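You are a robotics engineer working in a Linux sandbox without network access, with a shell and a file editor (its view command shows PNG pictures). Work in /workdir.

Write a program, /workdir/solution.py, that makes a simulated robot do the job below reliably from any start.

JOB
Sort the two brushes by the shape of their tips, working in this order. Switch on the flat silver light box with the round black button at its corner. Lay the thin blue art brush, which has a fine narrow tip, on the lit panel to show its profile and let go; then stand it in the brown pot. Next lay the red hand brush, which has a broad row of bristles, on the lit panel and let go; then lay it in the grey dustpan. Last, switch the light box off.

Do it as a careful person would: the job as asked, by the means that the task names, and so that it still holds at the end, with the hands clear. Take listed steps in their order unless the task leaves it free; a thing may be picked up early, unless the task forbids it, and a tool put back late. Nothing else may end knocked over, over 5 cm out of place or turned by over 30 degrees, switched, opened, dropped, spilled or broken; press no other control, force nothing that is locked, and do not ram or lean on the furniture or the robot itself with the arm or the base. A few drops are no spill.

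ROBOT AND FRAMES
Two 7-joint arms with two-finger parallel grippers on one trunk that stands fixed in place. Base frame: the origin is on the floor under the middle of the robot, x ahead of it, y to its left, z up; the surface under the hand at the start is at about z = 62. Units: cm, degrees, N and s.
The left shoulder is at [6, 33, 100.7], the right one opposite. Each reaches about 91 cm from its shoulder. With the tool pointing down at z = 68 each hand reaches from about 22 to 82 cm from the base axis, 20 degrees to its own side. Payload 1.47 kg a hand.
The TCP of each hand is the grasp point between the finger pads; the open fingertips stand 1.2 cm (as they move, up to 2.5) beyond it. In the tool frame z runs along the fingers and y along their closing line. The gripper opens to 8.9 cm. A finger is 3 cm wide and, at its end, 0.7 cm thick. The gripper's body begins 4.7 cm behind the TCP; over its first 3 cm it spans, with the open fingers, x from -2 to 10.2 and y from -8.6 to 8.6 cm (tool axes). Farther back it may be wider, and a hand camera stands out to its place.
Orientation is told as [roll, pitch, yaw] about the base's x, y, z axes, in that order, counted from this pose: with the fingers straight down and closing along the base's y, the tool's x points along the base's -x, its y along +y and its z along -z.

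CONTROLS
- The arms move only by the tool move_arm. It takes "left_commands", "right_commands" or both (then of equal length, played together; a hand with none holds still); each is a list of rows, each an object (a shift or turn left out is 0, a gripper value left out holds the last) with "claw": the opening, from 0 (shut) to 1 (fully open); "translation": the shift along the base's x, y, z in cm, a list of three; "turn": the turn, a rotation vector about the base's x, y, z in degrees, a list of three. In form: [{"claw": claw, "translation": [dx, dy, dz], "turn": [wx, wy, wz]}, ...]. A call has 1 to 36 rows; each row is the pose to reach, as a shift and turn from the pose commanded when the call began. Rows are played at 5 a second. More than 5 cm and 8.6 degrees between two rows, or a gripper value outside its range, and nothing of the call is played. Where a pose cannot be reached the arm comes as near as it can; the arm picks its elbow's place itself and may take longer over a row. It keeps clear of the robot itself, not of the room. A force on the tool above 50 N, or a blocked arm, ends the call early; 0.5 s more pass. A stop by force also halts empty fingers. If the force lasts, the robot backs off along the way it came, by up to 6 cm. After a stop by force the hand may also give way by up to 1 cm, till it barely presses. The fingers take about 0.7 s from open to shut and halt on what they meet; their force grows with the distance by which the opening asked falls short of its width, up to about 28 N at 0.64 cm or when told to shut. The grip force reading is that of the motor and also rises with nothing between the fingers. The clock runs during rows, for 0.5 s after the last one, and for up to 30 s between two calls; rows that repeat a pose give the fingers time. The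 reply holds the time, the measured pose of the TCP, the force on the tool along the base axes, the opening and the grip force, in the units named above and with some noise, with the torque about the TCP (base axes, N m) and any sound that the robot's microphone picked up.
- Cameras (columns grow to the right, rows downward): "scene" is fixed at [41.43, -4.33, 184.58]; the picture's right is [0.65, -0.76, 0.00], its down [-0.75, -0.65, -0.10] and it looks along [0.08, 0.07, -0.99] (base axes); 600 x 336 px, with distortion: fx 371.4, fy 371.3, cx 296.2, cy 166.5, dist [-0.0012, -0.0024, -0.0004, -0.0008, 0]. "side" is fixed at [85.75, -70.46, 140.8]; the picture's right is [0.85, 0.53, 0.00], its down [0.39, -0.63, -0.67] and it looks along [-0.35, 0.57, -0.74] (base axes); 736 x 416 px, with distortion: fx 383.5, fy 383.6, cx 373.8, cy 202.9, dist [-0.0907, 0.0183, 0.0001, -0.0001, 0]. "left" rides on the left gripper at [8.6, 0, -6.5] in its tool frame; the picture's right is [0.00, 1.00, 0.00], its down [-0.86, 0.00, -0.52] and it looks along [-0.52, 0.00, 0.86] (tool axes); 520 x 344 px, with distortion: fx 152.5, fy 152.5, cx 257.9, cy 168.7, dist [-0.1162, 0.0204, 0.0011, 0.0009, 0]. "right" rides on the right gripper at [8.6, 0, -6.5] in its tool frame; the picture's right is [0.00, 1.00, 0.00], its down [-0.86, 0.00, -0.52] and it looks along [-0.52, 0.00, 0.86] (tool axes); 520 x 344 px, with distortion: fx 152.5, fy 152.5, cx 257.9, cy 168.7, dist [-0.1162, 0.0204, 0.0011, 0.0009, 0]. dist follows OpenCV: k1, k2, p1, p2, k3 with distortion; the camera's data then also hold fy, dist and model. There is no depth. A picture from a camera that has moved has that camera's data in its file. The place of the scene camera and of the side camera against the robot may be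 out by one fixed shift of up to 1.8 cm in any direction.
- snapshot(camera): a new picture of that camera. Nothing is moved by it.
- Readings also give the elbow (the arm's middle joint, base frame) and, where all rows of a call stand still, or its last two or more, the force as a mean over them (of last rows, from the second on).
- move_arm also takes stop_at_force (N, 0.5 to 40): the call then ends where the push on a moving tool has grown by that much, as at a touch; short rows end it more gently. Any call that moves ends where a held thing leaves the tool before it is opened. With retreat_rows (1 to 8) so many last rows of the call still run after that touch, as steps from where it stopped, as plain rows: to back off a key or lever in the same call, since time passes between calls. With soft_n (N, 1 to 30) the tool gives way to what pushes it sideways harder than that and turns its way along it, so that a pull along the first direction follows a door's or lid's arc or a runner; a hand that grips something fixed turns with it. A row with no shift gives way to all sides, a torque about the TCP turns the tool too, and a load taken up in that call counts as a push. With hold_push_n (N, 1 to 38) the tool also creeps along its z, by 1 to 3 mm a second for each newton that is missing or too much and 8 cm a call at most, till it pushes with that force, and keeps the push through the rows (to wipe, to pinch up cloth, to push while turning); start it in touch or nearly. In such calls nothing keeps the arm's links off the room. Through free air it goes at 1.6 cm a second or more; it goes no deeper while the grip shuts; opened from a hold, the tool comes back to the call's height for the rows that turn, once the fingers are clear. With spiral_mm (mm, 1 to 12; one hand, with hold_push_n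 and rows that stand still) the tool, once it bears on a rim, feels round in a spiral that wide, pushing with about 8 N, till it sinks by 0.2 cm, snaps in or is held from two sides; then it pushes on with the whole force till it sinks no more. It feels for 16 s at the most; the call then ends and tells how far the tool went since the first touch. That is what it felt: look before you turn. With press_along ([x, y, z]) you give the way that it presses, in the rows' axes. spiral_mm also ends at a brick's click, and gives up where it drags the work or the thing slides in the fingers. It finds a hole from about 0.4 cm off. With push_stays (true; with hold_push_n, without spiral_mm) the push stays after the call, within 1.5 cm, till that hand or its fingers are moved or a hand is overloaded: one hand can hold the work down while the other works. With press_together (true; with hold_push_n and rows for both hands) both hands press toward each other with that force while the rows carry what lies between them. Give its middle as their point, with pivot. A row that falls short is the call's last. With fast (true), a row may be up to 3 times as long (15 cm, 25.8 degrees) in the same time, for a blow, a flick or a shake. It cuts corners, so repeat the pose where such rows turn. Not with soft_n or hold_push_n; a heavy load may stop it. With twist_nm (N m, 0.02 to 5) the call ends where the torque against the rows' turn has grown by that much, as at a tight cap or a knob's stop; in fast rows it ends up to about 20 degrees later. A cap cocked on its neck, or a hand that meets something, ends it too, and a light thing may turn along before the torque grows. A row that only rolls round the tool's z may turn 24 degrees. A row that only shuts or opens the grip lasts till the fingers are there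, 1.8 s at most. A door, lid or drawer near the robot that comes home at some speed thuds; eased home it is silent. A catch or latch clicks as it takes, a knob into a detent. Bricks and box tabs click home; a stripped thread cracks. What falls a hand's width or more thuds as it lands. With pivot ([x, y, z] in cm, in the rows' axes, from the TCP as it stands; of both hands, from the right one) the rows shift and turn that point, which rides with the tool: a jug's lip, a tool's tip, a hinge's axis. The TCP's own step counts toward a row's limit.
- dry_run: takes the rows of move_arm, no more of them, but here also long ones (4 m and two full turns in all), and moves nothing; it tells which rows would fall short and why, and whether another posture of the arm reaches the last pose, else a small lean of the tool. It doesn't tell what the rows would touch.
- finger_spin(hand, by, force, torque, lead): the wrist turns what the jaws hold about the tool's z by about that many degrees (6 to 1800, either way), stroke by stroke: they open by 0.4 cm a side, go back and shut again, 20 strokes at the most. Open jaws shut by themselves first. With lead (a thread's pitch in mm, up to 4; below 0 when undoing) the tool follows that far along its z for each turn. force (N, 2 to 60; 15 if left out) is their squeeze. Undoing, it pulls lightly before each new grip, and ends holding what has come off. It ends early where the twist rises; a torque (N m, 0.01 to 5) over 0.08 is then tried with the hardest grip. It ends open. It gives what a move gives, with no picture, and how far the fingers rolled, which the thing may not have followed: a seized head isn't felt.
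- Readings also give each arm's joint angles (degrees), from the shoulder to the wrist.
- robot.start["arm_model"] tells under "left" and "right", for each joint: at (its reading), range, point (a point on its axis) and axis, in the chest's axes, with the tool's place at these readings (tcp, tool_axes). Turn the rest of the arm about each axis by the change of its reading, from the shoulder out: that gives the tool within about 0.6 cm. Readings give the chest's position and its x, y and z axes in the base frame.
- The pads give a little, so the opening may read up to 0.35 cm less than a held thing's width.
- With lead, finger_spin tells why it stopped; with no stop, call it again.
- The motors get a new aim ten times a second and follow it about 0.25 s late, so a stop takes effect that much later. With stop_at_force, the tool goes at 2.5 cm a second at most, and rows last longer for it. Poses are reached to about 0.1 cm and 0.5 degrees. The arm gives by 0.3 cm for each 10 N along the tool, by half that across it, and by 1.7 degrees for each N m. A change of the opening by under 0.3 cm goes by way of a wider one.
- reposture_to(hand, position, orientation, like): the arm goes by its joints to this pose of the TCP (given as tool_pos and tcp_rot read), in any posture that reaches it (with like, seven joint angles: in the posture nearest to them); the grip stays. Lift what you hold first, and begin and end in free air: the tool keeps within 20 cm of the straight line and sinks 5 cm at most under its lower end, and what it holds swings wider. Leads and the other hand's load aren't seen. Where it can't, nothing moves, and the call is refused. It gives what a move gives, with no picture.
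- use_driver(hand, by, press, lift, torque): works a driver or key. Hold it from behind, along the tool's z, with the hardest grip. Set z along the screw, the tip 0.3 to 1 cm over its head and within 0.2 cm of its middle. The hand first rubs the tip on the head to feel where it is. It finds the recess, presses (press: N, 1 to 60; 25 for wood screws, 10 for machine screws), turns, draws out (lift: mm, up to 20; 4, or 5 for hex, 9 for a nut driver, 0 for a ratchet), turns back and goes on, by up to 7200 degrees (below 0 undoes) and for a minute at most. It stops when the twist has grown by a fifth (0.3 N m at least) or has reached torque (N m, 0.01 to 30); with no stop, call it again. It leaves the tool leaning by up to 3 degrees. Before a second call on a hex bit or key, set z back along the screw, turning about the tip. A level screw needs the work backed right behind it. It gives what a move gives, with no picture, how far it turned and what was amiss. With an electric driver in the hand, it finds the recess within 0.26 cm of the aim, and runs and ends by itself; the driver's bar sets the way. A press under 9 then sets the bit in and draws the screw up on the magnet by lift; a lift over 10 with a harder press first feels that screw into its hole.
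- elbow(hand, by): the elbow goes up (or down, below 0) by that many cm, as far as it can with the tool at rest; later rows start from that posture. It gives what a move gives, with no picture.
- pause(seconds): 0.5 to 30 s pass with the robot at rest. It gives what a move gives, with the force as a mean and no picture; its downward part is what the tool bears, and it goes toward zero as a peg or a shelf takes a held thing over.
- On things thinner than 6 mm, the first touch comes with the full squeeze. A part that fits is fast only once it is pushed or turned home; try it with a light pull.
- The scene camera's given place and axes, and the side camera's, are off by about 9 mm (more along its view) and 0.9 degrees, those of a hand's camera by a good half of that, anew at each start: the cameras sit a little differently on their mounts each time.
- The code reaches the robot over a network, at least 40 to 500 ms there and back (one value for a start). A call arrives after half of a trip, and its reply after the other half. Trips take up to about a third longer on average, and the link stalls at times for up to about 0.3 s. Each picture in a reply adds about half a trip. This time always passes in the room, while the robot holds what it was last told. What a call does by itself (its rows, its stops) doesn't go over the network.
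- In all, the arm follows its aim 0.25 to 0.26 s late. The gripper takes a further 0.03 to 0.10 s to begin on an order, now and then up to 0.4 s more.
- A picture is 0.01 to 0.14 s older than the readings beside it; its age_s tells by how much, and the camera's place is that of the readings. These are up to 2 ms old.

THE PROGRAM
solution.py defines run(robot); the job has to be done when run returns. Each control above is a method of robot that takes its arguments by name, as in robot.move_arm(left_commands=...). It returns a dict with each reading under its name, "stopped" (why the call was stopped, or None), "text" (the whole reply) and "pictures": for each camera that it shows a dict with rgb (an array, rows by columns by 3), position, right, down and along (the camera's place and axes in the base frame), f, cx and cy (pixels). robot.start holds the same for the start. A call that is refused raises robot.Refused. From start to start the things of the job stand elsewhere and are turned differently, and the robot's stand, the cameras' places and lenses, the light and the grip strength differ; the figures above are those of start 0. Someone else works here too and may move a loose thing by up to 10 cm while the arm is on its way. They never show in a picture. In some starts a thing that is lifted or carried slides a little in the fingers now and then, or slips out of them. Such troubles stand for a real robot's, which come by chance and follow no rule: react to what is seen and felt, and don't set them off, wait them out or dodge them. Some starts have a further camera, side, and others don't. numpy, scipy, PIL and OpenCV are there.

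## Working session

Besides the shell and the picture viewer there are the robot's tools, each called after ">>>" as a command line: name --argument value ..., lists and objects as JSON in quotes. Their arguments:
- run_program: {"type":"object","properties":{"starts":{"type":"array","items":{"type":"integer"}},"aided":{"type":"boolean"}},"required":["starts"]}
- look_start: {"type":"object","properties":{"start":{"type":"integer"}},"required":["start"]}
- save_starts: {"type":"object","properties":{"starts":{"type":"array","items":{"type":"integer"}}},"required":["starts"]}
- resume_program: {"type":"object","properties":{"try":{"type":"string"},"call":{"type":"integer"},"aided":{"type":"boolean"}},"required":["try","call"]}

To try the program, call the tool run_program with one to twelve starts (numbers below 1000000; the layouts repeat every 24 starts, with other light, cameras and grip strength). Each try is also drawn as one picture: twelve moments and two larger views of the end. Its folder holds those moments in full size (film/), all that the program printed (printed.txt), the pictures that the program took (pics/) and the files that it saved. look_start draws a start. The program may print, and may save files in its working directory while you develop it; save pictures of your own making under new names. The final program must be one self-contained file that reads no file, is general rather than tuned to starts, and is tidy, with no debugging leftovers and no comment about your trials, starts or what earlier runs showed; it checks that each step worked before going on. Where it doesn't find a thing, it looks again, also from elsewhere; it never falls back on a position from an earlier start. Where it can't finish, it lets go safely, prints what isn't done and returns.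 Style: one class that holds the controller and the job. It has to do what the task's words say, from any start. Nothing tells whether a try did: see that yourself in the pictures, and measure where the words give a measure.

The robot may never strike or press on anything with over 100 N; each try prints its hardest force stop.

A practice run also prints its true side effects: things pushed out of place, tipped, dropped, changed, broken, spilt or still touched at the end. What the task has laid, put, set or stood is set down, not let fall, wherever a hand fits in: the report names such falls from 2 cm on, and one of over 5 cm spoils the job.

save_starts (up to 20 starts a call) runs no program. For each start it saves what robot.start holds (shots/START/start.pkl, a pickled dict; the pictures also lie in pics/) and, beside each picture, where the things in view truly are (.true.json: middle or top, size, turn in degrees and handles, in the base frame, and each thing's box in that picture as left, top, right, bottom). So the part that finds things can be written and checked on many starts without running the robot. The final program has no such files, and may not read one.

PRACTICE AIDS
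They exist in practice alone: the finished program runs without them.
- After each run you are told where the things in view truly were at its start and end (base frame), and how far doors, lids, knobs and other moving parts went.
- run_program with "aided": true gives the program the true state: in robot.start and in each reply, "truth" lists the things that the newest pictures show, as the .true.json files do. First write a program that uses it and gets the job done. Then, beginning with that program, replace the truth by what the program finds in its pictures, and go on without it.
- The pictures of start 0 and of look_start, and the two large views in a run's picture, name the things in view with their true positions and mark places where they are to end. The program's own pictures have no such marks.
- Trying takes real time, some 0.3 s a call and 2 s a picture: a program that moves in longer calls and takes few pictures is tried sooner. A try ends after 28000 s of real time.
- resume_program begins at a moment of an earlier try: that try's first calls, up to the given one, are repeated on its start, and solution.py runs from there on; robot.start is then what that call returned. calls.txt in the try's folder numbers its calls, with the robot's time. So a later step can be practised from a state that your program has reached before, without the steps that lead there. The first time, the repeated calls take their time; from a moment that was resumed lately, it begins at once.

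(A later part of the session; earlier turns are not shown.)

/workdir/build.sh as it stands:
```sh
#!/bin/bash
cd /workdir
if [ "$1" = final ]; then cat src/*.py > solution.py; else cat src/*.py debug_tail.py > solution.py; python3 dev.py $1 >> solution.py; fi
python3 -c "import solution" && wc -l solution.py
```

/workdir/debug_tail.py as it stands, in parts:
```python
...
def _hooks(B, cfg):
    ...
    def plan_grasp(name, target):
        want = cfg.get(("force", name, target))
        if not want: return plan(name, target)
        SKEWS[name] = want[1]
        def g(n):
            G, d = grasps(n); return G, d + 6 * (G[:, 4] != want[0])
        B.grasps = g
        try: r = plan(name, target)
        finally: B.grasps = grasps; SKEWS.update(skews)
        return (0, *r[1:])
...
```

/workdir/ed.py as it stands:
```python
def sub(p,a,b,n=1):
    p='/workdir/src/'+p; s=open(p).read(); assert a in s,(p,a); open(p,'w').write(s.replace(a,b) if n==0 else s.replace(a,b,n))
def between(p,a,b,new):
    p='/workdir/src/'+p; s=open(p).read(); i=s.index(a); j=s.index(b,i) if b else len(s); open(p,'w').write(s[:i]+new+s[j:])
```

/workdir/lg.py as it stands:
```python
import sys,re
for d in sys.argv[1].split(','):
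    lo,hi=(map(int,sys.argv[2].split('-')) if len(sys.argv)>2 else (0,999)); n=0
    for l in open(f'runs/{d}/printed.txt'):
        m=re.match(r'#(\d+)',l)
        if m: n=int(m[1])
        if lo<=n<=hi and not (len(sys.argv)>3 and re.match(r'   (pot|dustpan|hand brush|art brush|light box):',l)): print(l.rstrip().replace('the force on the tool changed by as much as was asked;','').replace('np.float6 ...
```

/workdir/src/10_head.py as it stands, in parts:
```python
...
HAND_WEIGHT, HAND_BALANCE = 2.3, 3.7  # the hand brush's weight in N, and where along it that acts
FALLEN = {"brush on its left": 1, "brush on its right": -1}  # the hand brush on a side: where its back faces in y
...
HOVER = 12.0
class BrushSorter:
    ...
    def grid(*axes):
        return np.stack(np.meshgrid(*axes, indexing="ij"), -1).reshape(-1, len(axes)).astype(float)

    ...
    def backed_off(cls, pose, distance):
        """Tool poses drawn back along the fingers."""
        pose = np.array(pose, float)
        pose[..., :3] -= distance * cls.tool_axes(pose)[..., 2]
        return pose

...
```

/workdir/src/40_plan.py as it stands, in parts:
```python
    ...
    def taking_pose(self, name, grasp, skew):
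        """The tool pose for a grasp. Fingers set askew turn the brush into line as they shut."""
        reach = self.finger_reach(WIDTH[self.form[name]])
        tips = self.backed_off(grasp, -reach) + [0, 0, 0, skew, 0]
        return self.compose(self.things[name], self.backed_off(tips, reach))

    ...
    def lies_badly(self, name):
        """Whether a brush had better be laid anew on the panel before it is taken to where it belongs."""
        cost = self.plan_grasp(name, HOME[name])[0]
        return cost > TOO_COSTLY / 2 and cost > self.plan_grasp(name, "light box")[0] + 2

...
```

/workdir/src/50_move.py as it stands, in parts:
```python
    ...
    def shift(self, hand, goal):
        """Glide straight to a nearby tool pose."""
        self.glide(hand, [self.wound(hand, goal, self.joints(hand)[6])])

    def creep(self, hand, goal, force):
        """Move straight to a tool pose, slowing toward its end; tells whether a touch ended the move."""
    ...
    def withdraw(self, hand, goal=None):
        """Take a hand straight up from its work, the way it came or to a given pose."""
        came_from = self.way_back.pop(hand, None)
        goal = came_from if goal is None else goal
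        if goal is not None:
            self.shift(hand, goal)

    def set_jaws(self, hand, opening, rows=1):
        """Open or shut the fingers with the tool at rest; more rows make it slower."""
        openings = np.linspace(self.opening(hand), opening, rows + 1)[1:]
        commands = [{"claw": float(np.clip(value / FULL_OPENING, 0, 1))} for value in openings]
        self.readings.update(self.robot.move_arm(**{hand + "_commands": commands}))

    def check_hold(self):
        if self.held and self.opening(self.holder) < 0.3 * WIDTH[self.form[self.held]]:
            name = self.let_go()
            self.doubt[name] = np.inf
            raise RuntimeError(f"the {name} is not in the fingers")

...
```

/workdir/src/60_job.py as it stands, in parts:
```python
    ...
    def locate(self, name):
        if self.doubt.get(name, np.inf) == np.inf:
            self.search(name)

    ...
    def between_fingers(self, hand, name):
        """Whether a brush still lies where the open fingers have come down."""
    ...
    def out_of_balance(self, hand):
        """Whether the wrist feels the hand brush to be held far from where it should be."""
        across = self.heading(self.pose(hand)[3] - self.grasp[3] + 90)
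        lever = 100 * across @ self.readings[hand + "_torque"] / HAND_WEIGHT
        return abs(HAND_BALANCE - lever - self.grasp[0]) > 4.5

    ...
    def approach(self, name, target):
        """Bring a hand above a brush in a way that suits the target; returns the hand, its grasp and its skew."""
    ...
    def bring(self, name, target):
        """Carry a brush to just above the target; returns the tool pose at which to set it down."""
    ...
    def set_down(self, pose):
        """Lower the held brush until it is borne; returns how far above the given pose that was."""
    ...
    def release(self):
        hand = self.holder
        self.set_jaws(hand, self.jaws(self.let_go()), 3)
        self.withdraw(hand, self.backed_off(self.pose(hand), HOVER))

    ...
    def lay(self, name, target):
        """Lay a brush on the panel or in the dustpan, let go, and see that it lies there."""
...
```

```bash
cd /workdir && python3 lg.py 017_start38 17-53 | grep -v -E '^   (pot|dustpan|hand brush):' | cut -c1-170; echo; python3 lg.py 017_start40 30-200 | grep -v -E '^   (pot|dustpan):' | grep -v -E '^#[0-9]+ snap' | cut -c1-150 | sed 's/ q\[.*//' | head -150
```

```text
#17 snap right
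   glow [] -> 1.85795259475708  (0.0s)
   plan_grasp ['art brush', 'light box'] -> ((2.129066074838369), 'right', array([ -0.1,   0. ,   2.9,   0. , -22. ]), 0)  (2.1s)
#18 move r t38 p[34.35, 0.75, 93.67] r[-0.1, 10.8, -73.6] F[-0.1, -0.6, 0.7] w3.01 q[114, -18, -65, 132, -9, 50, -51]
#19 move r t42 p[34.09, 18.37, 76.11] r[-0.1, 22.2, -134.9] F[-0.1, -0.4, -0.4] w3.01 q[82, 33, -18, 121, 10, 7, 13]
#20 snap right
   art brush: True [ 37.6  21.8  62.  225.7]  d0.6 sc [(0.92, 1.0)] err [-0.2  0. ] 1 tilt 0
#21 move r t45 p[35.19, 19.39, 73.15] r[0.0, 22.1, -134.5] F[-0.3, 0.3, 0.1] w3.01 q[78, 39, -15, 116, 11, 5, 11]
#22 move r t50 p[37.56, 21.76, 64.86] r[0.0, 22.1, -134.4] F[-0.1, -0.4, -0.5] w3.01 q[72, 55, -10, 103, 11, 2, 11] stopped in row 23 (right hand):  the commanded pose no
#23 snap right
   between_fingers ['right', 'art brush'] -> True  (0.1s)
#24 move r t52 p[37.56, 21.75, 64.89] r[0.0, 22.1, -134.4] F[0.7, -0.2, -0.2] w0.83 q[72, 55, -10, 103, 11, 2, 11]
#25 move r t54 p[37.54, 21.77, 68.88] r[0.0, 22.1, -134.4] F[-0.1, 0.4, 0.3] w0.83 q[73, 49, -12, 106, 11, 5, 11]
   plan_ending ['light box'] -> ((1.6764220466909094), array([ 67.6,   5.7,  67.1, 225.1, -22. ]))  (0.7s)
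#26 move r t58 p[57.04, 5.99, 75.03] r[0.0, 22.1, -134.9] F[0.2, -0.9, -0.1] w0.83 q[34, 40, 3, 107, 7, 11, -15]
#27 move r t59 p[57.03, 5.99, 75.0] r[0.0, 22.1, -134.9] F[-0.3, 0.4, 0.0] w0.83 q[34, 40, 3, 107, 7, 11, -15]
#28 move r t60 p[57.02, 6.0, 75.01] r[0.0, 22.1, -134.9] F[-0.4, 0.5, 0.7] w7.99 q[34, 40, 3, 107, 7, 11, -15]
#29 move r t63 p[57.02, 6.0, 75.0] r[0.0, 22.1, -134.9] F[0.5, -0.7, 0.2] w0.01 q[34, 40, 3, 107, 7, 11, -15]
Setback: the art brush is not in the fingers
#30 move r t66 p[60.85, 5.91, 83.96] r[0.0, 0.0, 179.9] F[0.8, 0.3, 0.6] w8.83 q[44, 49, -14, 67, 11, 65, 30]
#31 snap right
   art brush: True [ 56.7   6.1  64.2 224.7]  d0.8 sc [(0.98, 1.0), (0.86, 1.0), 0] err [-0.4 -0.2] -0 tilt 18
   plan_grasp ['art brush', 'light box'] -> ((1.6391508881704788), 'right', array([ -0.1,   0. ,   2.9,   0. , -22. ]), 0)  (1.9s)
#32 move r t71 p[53.62, 2.97, 78.19] r[0.3, 21.9, -135.4] F[0.8, -0.1, -0.6] w3.04 q[36, 30, 2, 119, 10, 10, -17]
#33 snap right
   art brush: True [ 56.6   6.   64.2 225.1]  d0.6 sc [(0.93, 1.0), 0] err [-0.5 -0.3] 0 tilt 18
#34 move r t73 p[54.26, 3.65, 75.44] r[-0.1, 22.0, -135.1] F[0.2, 0.6, 0.4] w3.04 q[35, 35, 3, 116, 10, 8, -18]
#35 move r t79 p[56.62, 6.12, 67.07] r[0.0, 22.0, -135.1] F[-0.4, -0.2, -0.6] w3.04 q[35, 51, 3, 103, 10, 4, -17] stopped in row 23 (right hand):  the commanded pose now
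#36 snap right
   between_fingers ['right', 'art brush'] -> True  (0.1s)
#37 move r t80 p[56.56, 5.98, 67.08] r[0.0, 22.1, -135.1] F[1.3, 0.3, 1.6] w0.88 q[35, 51, 3, 104, 10, 3, -18]
#38 move r t82 p[56.48, 5.88, 71.01] r[0.0, 22.0, -135.1] F[-0.1, -0.1, -0.9] w0.88 q[36, 45, 3, 106, 9, 7, -17]
   plan_ending ['light box'] -> ((1.2033603113020743), array([ 67.7,   2.7,  67.1, 225.1, -22. ]))  (0.7s)
#39 move r t86 p[67.54, 2.59, 75.07] r[0.0, 22.0, -135.1] F[0.0, -0.1, -0.3] w0.88 q[26, 51, 4, 86, 7, 22, -23]
#40 move r t90 p[67.61, 2.67, 67.07] r[0.0, 22.0, -135.1] F[0.4, 0.4, 0.7] w0.84 q[25, 62, 5, 81, 7, 16, -24] stopped in row 21 (right hand):  the commanded pose now
   set_down [] -> -0.03785543118438284  (0.0s)
#41 move r t92 p[67.61, 2.66, 67.08] r[0.0, 22.0, -135.1] F[-0.8, 0.6, 0.4] w3.04 q[25, 62, 5, 81, 7, 16, -24]
#42 move r t94 p[64.35, -0.45, 78.33] r[0.0, 22.0, -135.1] F[-0.7, 0.2, -1.0] w3.04 q[22, 40, 7, 100, 7, 19, -25]
#43 snap right
   art brush: True [ 67.8   2.8  64.2 226.9]  d0.6 sc [(0.97, 1.0), 0] err [-0.1 -0.3] 2 tilt 18
   light box: True [ 67.    0.2  62.  360.2]  d1.1 sc [(0.75, 0.79), (0.87, 0.87)] err [0.  0.2] 0 tilt 0
   plan_grasp ['art brush', 'pot'] -> ((2.5895868632880603), 'left', array([  1.4,   0. ,   2.9,   0. , -22. ]), 0)  (0.5s)
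   plan_grasp ['art brush', 'pot'] -> ((2.5895868632880603), 'left', array([  1.4,   0. ,   2.9,   0. , -22. ]), 0)  (0.5s)
#44 move r t100 p[36.98, -33.02, 109.72] r[0.0, -0.2, -27.5] F[0.0, 0.1, -0.1] w8.85 q[-5, -32, 4, 125, 2, 87, -155]
#45 move l t105 p[45.67, 7.95, 109.84] r[0.0, 6.3, 84.5] F[-0.3, 0.8, -0.2] w2.97 q[21, -4, 8, 100, 6, 81, -67]
#46 move l t109 p[45.69, 7.96, 109.71] r[0.3, 18.0, -169.3] F[0.1, 0.3, 0.5] w2.97 q[12, -13, 24, 113, -8, 67, 48]
#47 move l t114 p[63.59, -1.47, 78.3] r[0.1, 21.9, -133.1] F[-0.1, 0.1, 0.1] w2.97 q[22, 54, 23, 73, -47, 62, 108]
#48 snap left
   art brush: True [ 67.9   2.6  64.2 226.6]  d0.6 sc [(0.98, 1.0), 0] err [-0.  -0.5] 2 tilt 18
#49 move l t116 p[64.45, -0.96, 75.53] r[0.0, 21.9, -133.6] F[0.2, 0.5, 0.2] w2.97 q[22, 57, 22, 72, -48, 60, 108]
#50 move l t122 p[66.74, 1.47, 67.04] r[0.0, 21.9, -133.6] F[0.5, -0.3, -0.6] w2.97 q[22, 68, 18, 66, -49, 53, 107] stopped in row 23 (left hand):  the commanded pose now
#51 snap left
   between_fingers ['left', 'art brush'] -> True  (0.1s)
#52 move l t123 p[66.71, 1.45, 67.06] r[0.0, 21.9, -133.6] F[-0.8, 0.5, 0.7] w0.95 q[22, 68, 18, 66, -49, 53, 107]
#53 move l t125 p[66.63, 1.39, 71.1] r[0.0, 21.9, -133.6] F[0.1, -0.5, 0.1] w0.95 q[22, 62, 18, 68, -48, 56, 106]
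   plan_ending ['pot'] -> ((1.950455234112054), array([42.2, 39. , 75.6, 90. , 56. ]))  (0.0s)

   hand brush: False [ 37.8  -3.9  62.  261.6]  d1.7 sc [0]
   art brush: True [ 66.2   3.1  64.2 238.4]  d0.6 sc [(0.99, 1.0), 0] err [-0.6 -0.1] -3 tilt 0
   light box: True [66.8 -0.2 62.  -0.6]  d1.1 sc [(0.73, 0.83), (0.87, 0.87)] err [-0.2 -0.2] -1 tilt 0
   plan_grasp ['art brush', 'pot'] -> ((2.8566291059447044), 'left', array([  1.4,   0. ,   2.9,   0. , -22. ]), 0)  (0.5s)
   plan_grasp ['art brush', 'pot'] -> ((2.8566291059447044), 'left', array([  1.4,   0. ,   2.9,   0. , -22. ]), 0)  (0.5s)
#31 move r t77 p[36.96, -33.19, 109.79] r[-0.2, -0.1, -28.9] F[0.5, -0.3, -0.5] w8.87
#32 move l t81 p[54.55, 7.5, 109.81] r[-0.1, 5.5, 80.7] F[0.3, -0.2, -0.9] w2.98
#33 move l t85 p[54.52, 7.46, 109.73] r[0.0, 17.2, -169.0] F[0.2, -0.8, -0.4] w2.98
#34 move l t90 p[62.89, -2.15, 78.37] r[0.1, 22.2, -121.6] F[0.5, -0.1, -0.2] w2.98
   hand brush: False [ 37.8  -3.9  62.  261.6]  d1.7 sc [0]
   art brush: True [ 66.8   2.9  64.2 239.6]  d0.6 sc [(0.98, 1.0), 0] err [ 0.  -0.3] -1 tilt 0
#36 move l t92 p[64.43, -1.27, 75.49] r[0.0, 22.1, -120.6] F[0.9, 0.3, 0.3] w2.98
#37 move l t98 p[65.97, 1.6, 67.06] r[0.0, 22.1, -120.6] F[0.6, 0.4, 0.0] w2.98
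   between_fingers ['left', 'art brush'] -> True  (0.1s)
#39 move l t100 p[65.95, 1.58, 67.09] r[0.0, 22.1, -120.7] F[-0.1, 0.2, -0.7] w0.93
#40 move l t102 p[65.87, 1.54, 71.25] r[0.0, 22.1, -120.7] F[-0.4, -0.4, 0.7] w0.93
   plan_ending ['pot'] -> ((2.1667469031089395), array([48.4, 39. , 75.6, 75. , 56. ]))  (0.0s)
#41 move l t106 p[51.05, 6.7, 87.18] r[-0.1, 9.1, -148.1] F[0.6, 1.3, -1.1] w0.93
#42 move l t110 p[51.12, 6.61, 87.17] r[0.0, -32.7, 124.5] F[-0.4, 0.0, 0.3] w0.93
#43 move l t110 p[51.11, 6.62, 87.18] r[0.0, -32.7, 124.5] F[0.4, -0.4, 0.2] w0.93
#44 move l t112 p[51.11, 6.62, 87.18] r[0.0, -32.7, 124.5] F[0.0, -0.1, -0.7] w8.02
#45 move l t115 p[51.11, 6.62, 87.19] r[0.0, -32.7, 124.5] F[0.2, -0.2, -0.3] w0.01
Setback: the art brush is not in the fingers
#46 move l t117 p[53.92, 1.99, 89.16] r[0.1, 0.1, 120.0] F[-1.0, 0.8, -0.4] w8.87
   art brush: True [ 46.4  12.8  62.  119.5]  d1.3 sc [(1.0, 1.0), (0.46, 1.0), 0] err [-0.4  0.1] 2 tilt 41
#48 move l t120 p[52.43, 2.31, 84.13] r[-0.2, -20.2, 120.2] F[0.4, 0.9, -0.4] w8.87
   art brush: True [ 46.4  13.   62.  120.2]  d1.0 sc [(0.68, 1.0), 0] err [-0.4  0.3] 2 tilt 41
   plan_grasp ['art brush', 'pot'] -> ((2.206594182105545), 'left', array([  2.9,   0. ,   2.9,   0. , -22. ]), 0)  (0.5s)
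   plan_grasp ['art brush', 'pot'] -> ((2.206594182105545), 'left', array([  2.9,   0. ,   2.9,   0. , -22. ]), 0)  (0.5s)
#50 move l t125 p[42.66, 19.5, 76.2] r[0.0, 22.1, 120.1] F[-0.2, 0.3, -0.6] w2.98
   hand brush: False [ 37.8  -3.9  62.  261.6]  d1.7 sc [0]
   art brush: True [ 46.6  13.   62.  119.4]  d0.6 sc [(0.91, 1.0), 0] err [-0.2  0.3] 1 tilt 41
#52 move l t127 p[43.49, 18.54, 73.38] r[0.1, 22.1, 119.7] F[0.1, -0.2, 0.4] w2.98
#53 move l t133 p[45.08, 15.66, 64.88] r[0.2, 22.1, 119.8] F[0.1, -0.1, 0.6] w2.98
   between_fingers ['left', 'art brush'] -> True  (0.1s)
#55 move l t134 p[45.01, 15.66, 64.88] r[0.1, 22.1, 119.3] F[0.6, 0.6, -0.7] w0.94
#56 move l t136 p[44.95, 15.59, 68.97] r[0.1, 22.1, 119.3] F[0.4, 0.4, -0.4] w0.94
   plan_ending ['pot'] -> ((0.9398542391179372), array([48.5, 39.3, 77.1, 75. , 56. ]))  (0.0s)
#57 move l t141 p[40.68, 13.82, 88.73] r[-0.2, -9.9, 100.9] F[-0.2, -0.4, 0.2] w0.94
#58 move l t145 p[45.41, 27.6, 88.71] r[0.1, -56.3, 74.7] F[0.3, -0.2, -0.6] w0.94
   in hand: off [ 0.8 -0.  -0.7] tilt 75
   hand brush: False [ 37.8  -3.9  62.  261.6]  d1.7 sc [0]
#60 move l t147 p[48.28, 38.21, 87.7] r[0.1, -56.2, 74.7] F[0.0, 0.1, 0.2] w0.94
#61 move l t154 p[48.19, 38.2, 76.81] r[0.2, -56.3, 74.7] F[0.1, -1.0, 1.1] w0.94
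   set_down [] -> -0.27076235722196884  (0.0s)
   in hand: off [ 0.7 -0.  -0.6] tilt 75
#63 move l t155 p[48.18, 38.19, 76.8] r[0.2, -56.3, 74.7] F[0.3, -0.4, 0.1] w3.03
#64 move l t157 p[45.59, 28.52, 83.53] r[0.1, -56.2, 74.5] F[0.1, 0.1, 0.7] w3.03
   hand brush: False [ 37.8  -3.9  62.  261.6]  d1.7 sc [0]
   art brush: True [ 47.9  38.   62.  259.6] standing brush d0.7 sc [0, (0.74, 1.0)] err [-1.5 -3.6] -173 tilt 57
   plan_grasp ['hand brush', 'light box'] -> ((3.1083400377944796), 'right', array([3. , 0. , 6.2, 0. , 0. ]), 0)  (2.3s)
#66 move l t164 p[44.31, 29.13, 125.71] r[-0.3, -46.8, 66.9] F[-0.2, 0.1, 0.9] w8.88
#67 move l t168 p[37.02, 32.6, 109.81] r[0.2, 0.0, 27.2] F[-0.1, -0.6, -0.2] w8.88
#68 move r t172 p[37.03, -6.58, 80.24] r[-0.1, -0.1, -98.7] F[-0.3, 0.0, 0.2] w6.42
   hand brush: True [ 37.5  -4.8  62.  260.6]  d0.9 sc [(0.9, 0.93)] err [-0.2 -0.8] -0 tilt 0
#70 move r t174 p[36.9, -7.59, 77.28] r[-0.2, -0.1, -99.7] F[0.2, 1.0, 0.0] w6.42
#71 move r t180 p[36.93, -7.68, 68.24] r[-0.2, -0.2, -99.7] F[0.3, -0.5, -0.3] w6.42
   between_fingers ['right', 'hand brush'] -> True  (0.0s)
#73 move r t182 p[36.95, -7.67, 68.26] r[-0.1, -0.1, -99.7] F[-0.7, -1.1, 1.1] w3.61
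#74 move r t184 p[37.02, -7.46, 72.29] r[-0.2, -0.1, -99.7] F[-0.4, 0.2, -2.7] w3.61
   out_of_balance ['right'] -> False  (0.0s)
   plan_ending ['light box'] -> ((2.8304155681188954), array([ 61.8,  -3.2,  70.4, 269.4,   0. ]))  (1.1s)
#75 move r t189 p[61.61, -2.99, 78.4] r[-0.2, -0.2, -91.0] F[0.0, -1.0, -1.9] w3.61
#76 move r t194 p[61.79, -3.08, 70.41] r[-0.3, -0.2, -91.0] F[0.0, 0.4, -2.3] w3.61
   set_down [] -> -0.015868525044155035  (0.0s)
#77 move r t195 p[61.78, -3.11, 70.39] r[-0.2, -0.1, -91.0] F[-0.2, 0.8, -0.1] w6.4
#78 move r t198 p[61.82, -3.24, 82.45] r[0.2, 0.0, -91.0] F[1.1, 0.7, -1.5] w6.4
   hand brush: True [ 61.6   0.2  64.2 269. ]  d1.0 sc [(0.88, 0.88), 0, 0] err [-0.2 -0.4] 0 tilt 0
   light box: True [66.8 -0.2 62.  -0.6]  d1.1 sc [0, (0.7, 0.75)] err [-0.2 -0.2] -1 tilt 0
   plan_grasp ['hand brush', 'dustpan'] -> ((2.91472476458336), 'right', array([  3. ,   0. ,   6.2, 180. ,   0. ]), 0)  (1.1s)
   plan_grasp ['hand brush', 'dustpan'] -> ((2.91472476458336), 'right', array([  3. ,   0. ,   6.2, 180. ,   0. ]), 0)  (1.2s)
#80 move r t205 p[61.54, -3.03, 82.42] r[0.2, 0.1, 179.3] F[0.3, 1.1, 0.0] w6.4
#81 move r t209 p[61.46, -2.87, 82.33] r[0.0, -0.1, 89.4] F[0.2, 0.4, 0.4] w6.4
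   hand brush: True [ 61.7   0.8  64.2 269. ]  d0.7 sc [(1.0, 1.0), 0, 0] err [-0.1  0.2] -0 tilt 0
#83 move r t212 p[61.54, -2.22, 79.36] r[0.0, -0.2, 89.4] F[-0.4, -0.7, -0.2] w6.4
#84 move r t217 p[61.57, -2.17, 70.4] r[0.0, -0.2, 89.5] F[0.0, 0.6, -0.8] w6.4
   between_fingers ['right', 'hand brush'] -> True  (0.0s)
#86 move r t218 p[61.59, -2.18, 70.42] r[0.0, -0.1, 88.9] F[0.2, -0.9, 0.3] w3.61
#87 move r t220 p[61.65, -2.18, 74.37] r[0.0, -0.2, 88.9] F[0.7, 0.2, -2.6] w3.61
   out_of_balance ['right'] -> False  (0.0s)
   plan_ending ['dustpan'] -> ((2.6377948493629972), array([ 62.9, -35.8,  68.5, 429.6,   0. ]))  (0.1s)
#88 move r t222 p[61.7, -5.39, 76.41] r[0.2, -0.2, 87.2] F[-0.7, -0.3, -2.2] w3.61
#89 move r t224 p[61.64, -5.57, 76.57] r[-34.8, -0.3, 87.4] F[0.8, -0.3, -2.3] w3.61
#90 move r t226 p[61.7, -5.53, 76.62] r[-35.0, 0.1, 87.4] F[0.8, 0.8, 0.3] w8.02
#91 move r t228 p[61.67, -5.55, 76.57] r[0.2, -0.2, 87.1] F[-0.8, 1.0, 0.5] w0.0
Setback: the hand brush is not in the fingers
#92 move r t230 p[61.85, -6.41, 84.03] r[0.1, 0.1, 90.4] F[0.0, -0.2, 0.3] w8.87
   hand brush: False [  61.8   -2.6   64.2 -452.9]  dinf sc [0, 0, 0]
#94 move r t236 p[49.32, -19.87, 96.84] r[0.0, 0.1, -149.2] F[0.3, -0.8, -0.4] w8.87
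#95 move r t241 p[37.06, -33.25, 109.67] r[0.3, 0.1, -28.6] F[-0.3, 0.1, 0.7] w8.87
   hand brush: False [  61.8   -2.6   64.2 -452.9]  dinf sc [0, 0, 0, 0, 0, 0, 0, 0, 0]
#99 move r t247 p[48.23, -32.03, 88.95] r[0.0, 0.0, -29.9] F[0.1, 0.9, -0.5] w8.87
   hand brush: True [66.1 -1.  64.2 78.9]  d2.6 sc [(0.53, 0.87), 0, 0] err [-1.3 -1.7] 177 tilt 90
#101 move r t251 p[62.39, 1.12, 84.17] r[0.0, 0.0, -29.9] F[0.7, -0.7, 0.6] w8.87
   hand brush: True [ 66.3  -0.1  64.2 262.1] brush on its left d0.8 sc [0, (0.52, 1.0), 0] err [-1.1 -0.8] 0 tilt 90
   plan_grasp ['hand brush', 'dustpan'] -> ((4.49267056526869), 'right', array([4.5, 0. , 2.8, 0. , 0. ]), 0)  (0.2s)
   plan_grasp ['hand brush', 'dustpan'] -> ((4.49267056526869), 'right', array([4.5, 0. , 2.8, 0. , 0. ]), 0)  (0.2s)
#103 move r t256 p[65.59, -4.43, 78.95] r[0.0, 0.0, -98.0] F[-0.2, 0.2, 0.0] w8.56
   hand brush: True [ 66.2   2.   64.2 260.9] brush on its left d0.9 sc [(0.47, 0.63), (0.62, 0.84), (0.52, 0.82)] err [-1.2  1.3] -1 tilt 90
   plan_grasp ['hand brush', 'dustpan'] -> ((4.358162057855612), 'right', array([4.5, 0. , 2.8, 0. , 0. ]), 0)  (0.2s)
#105 move r t259 p[65.36, -2.36, 78.97] r[0.0, 0.1, -98.9] F[0.0, 0.4, -0.1] w8.56
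   hand brush: True [ 66.1   1.2  64.2 261.4] brush on its left d0.8 sc [0, (0.63, 0.9), (0.58, 0.88)] err [-1.3  0.5] -1 tilt 90
#107 move r t262 p[65.28, -3.09, 76.03] r[0.0, 0.1, -98.4] F[0.0, -0.6, 1.0] w8.56
#108 move r t267 p[65.26, -3.15, 66.99] r[0.0, 0.1, -98.4] F[0.0, -0.1, -0.6] w8.56
   between_fingers ['right', 'hand brush'] -> True  (0.0s)
#110 move r t269 p[65.25, -3.17, 67.04] r[0.5, 0.1, -98.5] F[0.0, 0.0, 2.9] w6.11
#111 move r t271 p[65.14, -3.09, 70.98] r[0.3, 0.1, -98.5] F[0.8, -0.8, -2.4] w6.11
   out_of_balance ['right'] -> False  (0.0s)
   plan_ending ['dustpan'] -> ((3.935643814623151), array([ 64.2, -37.7,  65.1, 238.6,   0. ]))  (0.1s)
#112 move r t276 p[64.13, -37.79, 73.01] r[0.0, 0.1, -121.0] F[-0.4, 0.4, -2.9] w6.11
   in hand: off [-0.3  0.8  2.1] tilt 91
#114 move r t278 p[64.63, -37.11, 72.06] r[0.0, 0.1, -121.0] F[0.5, -0.2, -2.7] w6.11
#115 move r t282 p[64.76, -37.28, 65.29] r[0.0, 0.1, -121.1] F[-0.3, -0.3, -1.8] w6.11
   set_down [] -> 0.206697011326753  (0.0s)
#116 move r t284 p[64.64, -37.22, 65.24] r[0.0, 0.1, -121.1] F[0.1, -0.4, 0.5] w8.63
#117 move r t286 p[64.56, -37.02, 77.15] r[0.0, 0.1, -121.1] F[0.4, 0.0, -0.9] w8.63
   hand brush: True [ 66.4 -33.6  62.  237.9] brush on its left d0.8 sc [(0.6, 0.7), (0.83, 0.9), (0.67, 0.95)] err [-1.2  0.5] -0 tilt 90
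#119 move r t291 p[37.09, -33.22, 109.61] r[0.0, -0.2, -28.9] F[-0.6, -0.4, 0.1] w8.88
#120 repo r t293 p[37.08, -33.23, 109.62] r[-0.3, -0.3, -28.7] F[0.2, 0.3, 0.3] w8.88
#121 move l t298 p[52.76, -16.66, 85.05] r[0.3, -0.1, 29.6] F[-0.3, -0.1, 0.6] w0.02
   light box: True [66.6  0.1 62.   0.2]  d2.8 sc [(0.64, 0.77), (0.79, 0.79)] err [-0.4  0.1] 0 tilt 0
   glow [] -> 1.6656908988952637  (0.0s)
#123 move l t300 p[52.66, -16.58, 69.84] r[0.2, -0.1, 29.6] F[-1.2, 0.3, 0.7] w0.02
#124 move l t304 p[52.78, -16.59, 66.66] r[0.2, -0.1, 29.6] F[0.9, -0.1, 1.6] w0.02
#125 move l t306 p[52.69, -16.42, 84.69] r[-0.1, 0.0, 30.4] F[0.0, 0.4, 0.1] w0.02
   glow [] -> 0.8257778882980347  (0.0s)
#127 move l t311 p[36.96, 32.65, 109.42] r[0.0, 0.1, 27.6] F[0.4, 0.2, -0.3] w8.9
The job is done.
.
.
.
```

```bash
cd /workdir && python3 lg.py 017_start23 4-46 | grep -v -E '^   (pot|dustpan|hand brush|plan_|glow)|snap' | cut -c1-150 | sed 's/ F\[[^]]*\]//; s/stopped in row.*/STOP/'; python3 lg.py 017_start37 17-27 | grep -v -E '^   (pot|dustpan|hand brush|plan_|glow)|snap' | cut -c1-200
```

```text
#4 move l t6 p[44.72, 17.56, 112.7] r[0.1, -28.1, -1.2] w8.88 q[47, -33, -14, 129, -26, 61, -140]
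#5 move r t10 p[44.3, -16.58, 112.7] r[0.0, -27.9, 2.6] w8.87 q[15, -32, 11, 130, -6, 56, -156]
   find_lamp [] -> True [71.4 35.3 98.4  0. ] (0.0s)
   art brush: True [ 43.3  24.8  62.  270.4]  d2.0 sc [(0.58, 1.0), (0.78, 1.0), (0.66, 1.0)] err [ 0.3 -0.2] 0 tilt 0
#9 move r t16 p[36.85, -32.57, 109.62] r[-0.2, 0.0, -27.3] w8.87 q[2, -32, -1, 125, -1, 87, -151]
#10 move l t20 p[57.88, -7.36, 84.75] r[0.1, -0.3, 45.1] w0.02 q[44, 44, -9, 73, 7, 63, -100]
   art brush: False [ 43.3  24.8  62.  270.4]  d2.0 sc [0]
   light box: True [ 72.    9.8  62.  360. ]  d3.4 sc [(0.64, 0.73), 0] err [ 0.  -0.2] -0 tilt 0
#12 move l t23 p[58.03, -6.71, 69.69] r[0.0, 0.0, 45.1] w0.02 q[42, 58, -6, 76, 7, 47, -101]
#13 move l t26 p[58.14, -6.62, 66.65] r[-0.1, 0.0, 45.1] w0.02 q[42, 62, -7, 74, 9, 45, -102] STOP
#14 move l t29 p[58.05, -6.41, 84.65] r[0.0, 0.0, 45.1] w0.02 q[43, 43, -9, 75, 7, 62, -101]
#16 move l t36 p[50.64, 8.38, 80.48] r[0.2, 0.1, 157.7] w2.99 q[60, 24, -33, 118, 20, 42, -7]
#17 move l t40 p[43.33, 22.82, 76.5] r[0.1, 0.2, -89.7] w2.99 q[79, 18, -59, 145, 33, 30, 82]
   art brush: True [ 42.9  24.7  62.  269.5]  d0.6 sc [(0.98, 1.0)] err [-0.1 -0.3] -1 tilt 0
#19 move l t43 p[42.85, 22.69, 73.48] r[0.1, 0.2, -90.8] w2.99 q[72, 24, -50, 144, 43, 26, 74]
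#20 move l t48 p[42.86, 22.76, 64.5] r[0.1, 0.1, -90.7] w2.99 q[53, 39, -27, 137, 66, 18, 56] STOP
   between_fingers ['left', 'art brush'] -> False  (0.1s)
Setback: the art brush is not between the fingers
#22 move l t51 p[42.88, 22.64, 73.51] r[0.1, 0.2, -90.8] w2.99 q[71, 23, -49, 144, 41, 26, 75]
#23 move l t54 p[42.76, 28.65, 88.9] r[0.1, -0.1, -89.8] w8.87 q[127, 24, -122, 143, 26, 53, 76]
   art brush: True [ 42.8  24.8  62.  270. ]  d1.0 sc [(0.81, 0.9), (0.74, 1.0)] err [-0.2 -0.2] 0 tilt 0
#25 move l t59 p[42.68, 22.84, 76.52] r[-0.1, -0.2, -89.9] w2.96 q[82, 19, -62, 146, 35, 30, 80]
   art brush: True [ 42.9  24.7  62.  269.6]  d0.6 sc [(0.96, 1.0)] err [-0.1 -0.3] -0 tilt 0
#27 move l t62 p[42.78, 22.74, 73.56] r[-0.1, -0.1, -90.4] w2.96 q[73, 24, -52, 144, 44, 27, 73]
#28 move l t67 p[42.85, 22.64, 64.51] r[-0.2, -0.1, -90.4] w2.96 q[55, 39, -29, 137, 67, 20, 56] STOP
   between_fingers ['left', 'art brush'] -> False  (0.1s)
Setback: the art brush is not between the fingers
#30 move l t69 p[42.69, 22.92, 73.45] r[0.3, 0.0, -90.3] w2.96 q[72, 23, -50, 145, 43, 26, 74]
#31 move l t72 p[42.87, 28.7, 88.95] r[0.2, 0.0, -89.9] w8.88 q[125, 25, -120, 143, 27, 53, 75]
   art brush: True [ 42.8  24.6  62.  269.5]  d1.0 sc [(0.82, 0.9), (0.75, 1.0)] err [-0.2 -0.4] -1 tilt 0
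#33 move l t76 p[42.73, 22.65, 76.68] r[0.1, 0.1, -90.3] w2.97 q[80, 16, -60, 146, 30, 29, 83]
   art brush: True [ 42.9  24.7  62.  269.6]  d0.6 sc [(0.98, 1.0)] err [-0.1 -0.3] -0 tilt 0
#35 move l t79 p[42.86, 22.74, 73.53] r[0.1, 0.1, -90.4] w2.97 q[70, 22, -49, 145, 41, 26, 75]
#36 move l t85 p[42.83, 22.8, 64.5] r[0.1, 0.1, -90.4] w2.97 q[51, 38, -26, 137, 64, 17, 57] STOP
   between_fingers ['left', 'art brush'] -> False  (0.1s)
Setback: the art brush is not between the fingers
#38 move l t87 p[42.9, 22.77, 73.35] r[0.1, 0.1, -90.3] w2.97 q[68, 22, -47, 145, 40, 25, 76]
#39 move l t90 p[43.0, 28.68, 89.04] r[0.0, -0.2, -89.8] w8.85 q[72, -28, -63, 142, -30, 55, 121]
   art brush: True [ 42.8  24.8  62.  269.8]  d1.0 sc [(0.81, 0.9), (0.73, 1.0)] err [-0.2 -0.2] -0 tilt 0
#41 move l t95 p[42.77, 22.75, 76.52] r[0.0, 0.0, -90.2] w3.03 q[131, -18, -119, 146, -33, 29, 129]
   art brush: True [ 42.9  24.6  62.  269.6]  d0.6 sc [(0.98, 1.0)] err [-0.1 -0.4] -0 tilt 0
#43 move l t98 p[42.88, 22.6, 73.48] r[0.1, 0.1, -90.2] w3.03 q[140, -24, -130, 144, -43, 27, 137]
#44 move l t103 p[42.88, 22.54, 64.5] r[0.0, 0.0, -90.2] w3.03 q[154, -40, -148, 136, -70, 21, 157] STOP
   between_fingers ['left', 'art brush'] -> True  (0.1s)
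#46 move l t105 p[42.87, 22.68, 64.53] r[0.1, 0.0, -90.2] w0.9 q[154, -40, -148, 136, -70, 21, 157]
#18 move l t42 p[36.94, 33.08, 109.66] r[0.0, -0.1, 28.0] F[1.0, -0.4, 0.3] w8.9 q[2, -32, -1, 125, -1, 87, -151]
#19 move r t46 p[28.42, 10.58, 109.66] r[-0.2, 25.8, -107.3] F[-0.1, 0.5, 0.2] w5.67 q[13, -23, 40, 121, 28, 55, -31]
#20 move r t50 p[28.52, 19.89, 74.61] r[-0.1, 34.3, -134.4] F[-0.4, 0.3, 0.4] w5.67 q[-82, -39, 157, 128, 25, -13, 12]
   art brush: True [ 34.5  25.1  62.  270.6]  d0.6 sc [(0.88, 1.0)] err [ 0.2 -0.4] -0 tilt 0
#22 move r t53 p[29.92, 21.42, 72.26] r[-0.1, 34.3, -134.3] F[0.0, -0.6, -0.3] w5.67 q[-87, -44, 160, 122, 23, -14, 12]
#23 move r t59 p[33.44, 25.12, 64.9] r[-0.1, 34.2, -134.2] F[-0.2, 0.9, -0.6] w5.67 q[-95, -60, 164, 105, 20, -14, 14]
   between_fingers ['right', 'art brush'] -> True  (0.1s)
#25 move r t61 p[33.59, 25.22, 65.26] r[-0.1, 34.6, -134.2] F[0.4, 0.5, 5.9] w0.8 q[-95, -60, 164, 105, 20, -14, 14]
#26 move r t62 p[33.58, 25.18, 66.07] r[-0.2, 34.5, -134.3] F[-0.5, -0.2, 1.2] w0.0 q[-94, -58, 163, 106, 20, -13, 14] stopped in row 4 (right hand): the held thing left the tool; the commanded pose i
Setback: the art brush is not in the fingers
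#27 move r t69 p[45.3, -21.28, 109.51] r[0.3, 31.4, -125.8] F[0.6, 0.3, 0.1] w8.86 q[-24, -34, 22, 132, 42, 67, -71]
```

```bash
cd /workdir && python3 - <<'E'
from ed import *
between('60_job.py','    def pick(','    def bring(','''    def grip(self, name, target):
        """Shut the fingers on a brush where it lies; tells whether they were in line with it."""
        hand, grasp, skew = self.approach(name, target)
        pose = self.taking_pose(name, grasp, skew)
        self.shift(hand, self.backed_off(pose, HOVER - 3))
        self.creep(hand, pose - [0, 0, 0.3 * (name == "art brush" and not skew), 0, 0], 2.5)
        if self.pose(hand)[2] > pose[2] + 0.6 or not self.between_fingers(hand, name):
            self.doubt[name] = np.inf
            raise RuntimeError(f"the {name} is not between the fingers")
        self.set_jaws(hand, 0, 2)
        self.holder, self.held, self.grasp = hand, name, grasp
        self.handled.add(name)
        self.check_hold()
        return not skew

    def pick(self, name, target):
        """Take a brush up; one that lies badly for the target is first laid anew, or turned where it lies."""
        self.locate(name)
        if target != "light box" and self.lies_badly(name):
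            self.lay(name, "light box")
        if not self.grip(name, target):
            self.release()
            self.grip(name, target)
        hand, pose = self.holder, self.pose(self.holder)
        self.withdraw(hand, pose + [0, 0, 4, 0, 0])
        if name == "hand brush" and self.out_of_balance(hand):
            self.set_down(pose)
            self.release()
            self.doubt[name] = np.inf
            raise RuntimeError(f"the {name} was taken by its end")

''')
between('40_plan.py','''            alongs, height = ([4.5''','''        grasps = np.column_stack([along, 0''','''            alongs, heights = ([4.5, 6.5], [0.7, 2.5]) if form in FALLEN else ([1, 3, 5.5], [3.8])
            along, flip, tilt, height = self.grid(alongs, [0, 180], [-42, -30, -15, 0, 15, 25], heights).T
            dislike = np.abs(along - HAND_BALANCE) * 0.4 + np.abs(tilt) * 0.03 + height - heights[0]
''')
E
cat > hooks.py <<'E'
C={37:{('force',A,L):(-35,(-45,45)),('drop',H,L):(0.9,-35)},
   38:{('drop',H,L):(0.5,35)},
   40:{('drop',H,D):(0.3,-35)}}
E
python3 - <<'E'
s=open('/workdir/debug_tail.py').read()
s=s.replace('want = cfg.get(("force", name, target))','want = cfg.get(("force", name, target)) if name not in B.handled or target != "light box" and not cfg.get(("once", name)) else None')
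open('/workdir/debug_tail.py','w').write(s)
E
./build.sh hooks
```

```text
1364 solution.py
```

>>> run_program --starts '[23,37,38,40]' --aided true

```text
start 23: the program ran to its end; ended at 212 s after 84 calls; force stops 0; side effects: none; picture: runs/018_start23/film.png
truly, at the start (base frame, cm): light box power button middle [58.0, -6.5, 64.2], slid to -0.0 (shut 0.0, open 0.2); art brush middle [43.0, 25.0, 62.5], turned -90.0 degrees; light box top top [72.9, 10.0, 64.2], turned -90.0 degrees; brush water pot middle [45.9, 52.1, 66.2], turned 82.0 degrees; hand brush middle [46.0, 3.1, 65.9], turned -90.0 degrees; dustpan middle [63.2, -32.4, 65.2], turned 1.0 degrees
truly, at the end (base frame, cm): light box power button middle [58.0, -6.5, 64.2], slid to -0.0 (shut 0.0, open 0.2); art brush middle [46.5, 55.8, 71.8], turned 84.0 degrees; light box top top [72.9, 10.0, 64.2], turned -90.0 degrees; brush water pot middle [45.9, 52.1, 66.2], turned 82.0 degrees; hand brush middle [67.8, -28.8, 66.3], turned -109.0 degrees; dustpan middle [63.2, -32.4, 65.2], turned 1.0 degrees; fixative sprayer trigger middle [14.5, -65.7, 98.0], turned to -0.0 degrees (shut 0.0, open 20.0); fixative sprayer middle [16.0, -63.0, 91.2], turned 60.0 degrees; cotton rag middle [38.5, -66.4, 80.3], its own corners [[26.5, -55.3, 80.3], [27.0, -76.9, 80.4], [48.9, -76.6, 80.3], [48.5, -55.1, 80.5]], 100% lying open
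truly, parts that move: light box power button slides from 0 (shut) to 2 (open) mm: -0 at the start, -0 to 1.4 on the way, -0 at the end; fixative sprayer trigger turns from 0 (shut) to 20 (open) degrees: -0 at the start, -0 to -0 on the way, -0 at the end; top plan chest drawer slides from 0 (shut) to 613 (open) mm: 0 at the start, 0 to 0 on the way, 0 at the end

start 37: the program ran to its end; ended at 441 s after 175 calls; force stops 0; side effects: hand brush was dropped, not set down; picture: runs/018_start37/film.png
truly, at the start (base frame, cm): light box power button middle [53.0, -11.5, 64.2], slid to -0.0 (shut 0.0, open 0.2); art brush middle [34.3, 25.5, 62.5], turned -89.0 degrees; light box top top [67.9, 5.0, 64.2], turned -90.0 degrees; brush water pot middle [47.0, 44.7, 66.2], turned 112.0 degrees; hand brush middle [45.5, -0.1, 65.9], turned -81.0 degrees; dustpan middle [53.7, -31.9, 65.2], turned 4.0 degrees; paper blending stump middle [61.0, 38.0, 62.7], turned -90.0 degrees; light box middle [67.0, 5.0, 63.1], turned -90.0 degrees; desk lamp middle [75.5, 35.0, 84.8], turned -65.0 degrees
truly, at the end (base frame, cm): light box power button middle [53.0, -11.5, 64.2], slid to -0.0 (shut 0.0, open 0.2); art brush middle [48.4, 48.8, 72.4], turned 79.0 degrees; light box top top [67.9, 5.0, 64.2], turned -90.0 degrees; brush water pot middle [47.0, 44.7, 66.2], turned 112.0 degrees; hand brush middle [70.3, 6.2, 67.2], turned -96.0 degrees; dustpan middle [53.7, -31.9, 65.2], turned 4.0 degrees
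truly, parts that move: light box power button slides from 0 (shut) to 2 (open) mm: -0 at the start, -0 to 1.4 on the way, -0 at the end; top plan chest drawer slides from 0 (shut) to 613 (open) mm: 0 at the start, 0 to 0 on the way, 0 at the end; second plan chest drawer slides from 0 (shut) to 613 (open) mm: 0 at the start, 0 to 0 on the way, 0 at the end; third plan chest drawer slides from 0 (shut) to 613 (open) mm: 0 at the start, 0 to 0 on the way, 0 at the end; desk lamp switch slides from 0 (shut) to 2 (open) mm: -0 at the start, -0 to -0 on the way, -0 at the end; fourth plan chest drawer slides from 0 (shut) to 613 (open) mm: 0 at the start, 0 to 0 on the way, 0 at the end

start 38: the program ran to its end; ended at 399 s after 159 calls; force stops 0; side effects: none; picture: runs/018_start38/film.png
truly, at the start (base frame, cm): light box power button middle [53.0, -16.5, 64.2], slid to -0.0 (shut 0.0, open 0.2); art brush middle [37.8, 21.8, 62.5], turned -135.0 degrees; light box top top [67.9, 0.0, 64.2], turned -90.0 degrees; brush water pot middle [42.2, 38.3, 66.2], turned -36.0 degrees; hand brush middle [36.2, -18.7, 65.9], turned 80.0 degrees; dustpan middle [65.1, -37.2, 65.2], turned -6.0 degrees; paper blending stump middle [61.0, 33.0, 62.7], turned -90.0 degrees; desk lamp middle [75.5, 30.0, 84.8], turned -65.0 degrees; light box middle [67.0, 0.0, 63.1], turned -90.0 degrees
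truly, at the end (base frame, cm): light box power button middle [53.0, -16.5, 64.2], slid to -0.0 (shut 0.0, open 0.2); art brush middle [41.9, 42.0, 71.8], turned 94.0 degrees; light box top top [67.9, 0.0, 64.2], turned -90.0 degrees; brush water pot middle [42.2, 38.3, 66.2], turned -36.0 degrees; hand brush middle [73.3, -21.1, 66.0], turned 105.0 degrees; dustpan middle [65.1, -37.2, 65.2], turned -6.0 degrees
truly, parts that move: light box power button slides from 0 (shut) to 2 (open) mm: -0 at the start, -0 to 1.5 on the way, -0 at the end; top plan chest drawer slides from 0 (shut) to 613 (open) mm: 0 at the start, 0 to 0 on the way, 0 at the end; second plan chest drawer slides from 0 (shut) to 613 (open) mm: 0 at the start, 0 to 0 on the way, 0 at the end; third plan chest drawer slides from 0 (shut) to 613 (open) mm: 0 at the start, 0 to 0 on the way, 0 at the end; fourth plan chest drawer slides from 0 (shut) to 613 (open) mm: 0 at the start, 0 to 0 on the way, 0 at the end; desk lamp switch slides from 0 (shut) to 2 (open) mm: -0 at the start, -0 to -0 on the way, -0 at the end

start 40: the program ran to its end; ended at 407 s after 175 calls; force stops 0; side effects: hand brush was dropped, not set down; picture: runs/018_start40/film.png
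truly, at the start (base frame, cm): light box power button middle [53.0, -16.5, 64.2], slid to -0.0 (shut 0.0, open 0.2); art brush middle [35.8, 24.6, 62.5], turned -121.0 degrees; light box top top [67.9, 0.0, 64.2], turned -90.0 degrees; brush water pot middle [48.4, 38.0, 66.2], turned 19.0 degrees; hand brush middle [37.7, -4.0, 65.9], turned -99.0 degrees; dustpan middle [59.2, -37.0, 65.2], turned 0.0 degrees; paper blending stump middle [61.0, 33.0, 62.7], turned -90.0 degrees; desk lamp middle [75.5, 30.0, 84.8], turned -65.0 degrees; light box middle [67.0, 0.0, 63.1], turned -90.0 degrees
truly, at the end (base frame, cm): light box power button middle [53.0, -16.5, 64.2], slid to -0.0 (shut 0.0, open 0.2); art brush middle [50.3, 41.2, 71.9], turned 62.0 degrees; light box top top [67.9, 0.0, 64.2], turned -90.0 degrees; brush water pot middle [48.4, 38.0, 66.2], turned 19.0 degrees; hand brush middle [70.9, -2.6, 67.2], turned -86.0 degrees; dustpan middle [59.2, -37.0, 65.2], turned 0.0 degrees
truly, parts that move: light box power button slides from 0 (shut) to 2 (open) mm: -0 at the start, -0 to 1.4 on the way, -0 at the end; top plan chest drawer slides from 0 (shut) to 613 (open) mm: 0 at the start, 0 to 0 on the way, 0 at the end; second plan chest drawer slides from 0 (shut) to 613 (open) mm: 0 at the start, 0 to 0 on the way, 0 at the end; third plan chest drawer slides from 0 (shut) to 613 (open) mm: 0 at the start, 0 to 0 on the way, 0 at the end; fourth plan chest drawer slides from 0 (shut) to 613 (open) mm: 0 at the start, 0 to 0 on the way, 0 at the end; desk lamp switch slides from 0 (shut) to 2 (open) mm: -0 at the start, -0 to -0 on the way, -0 at the end
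```

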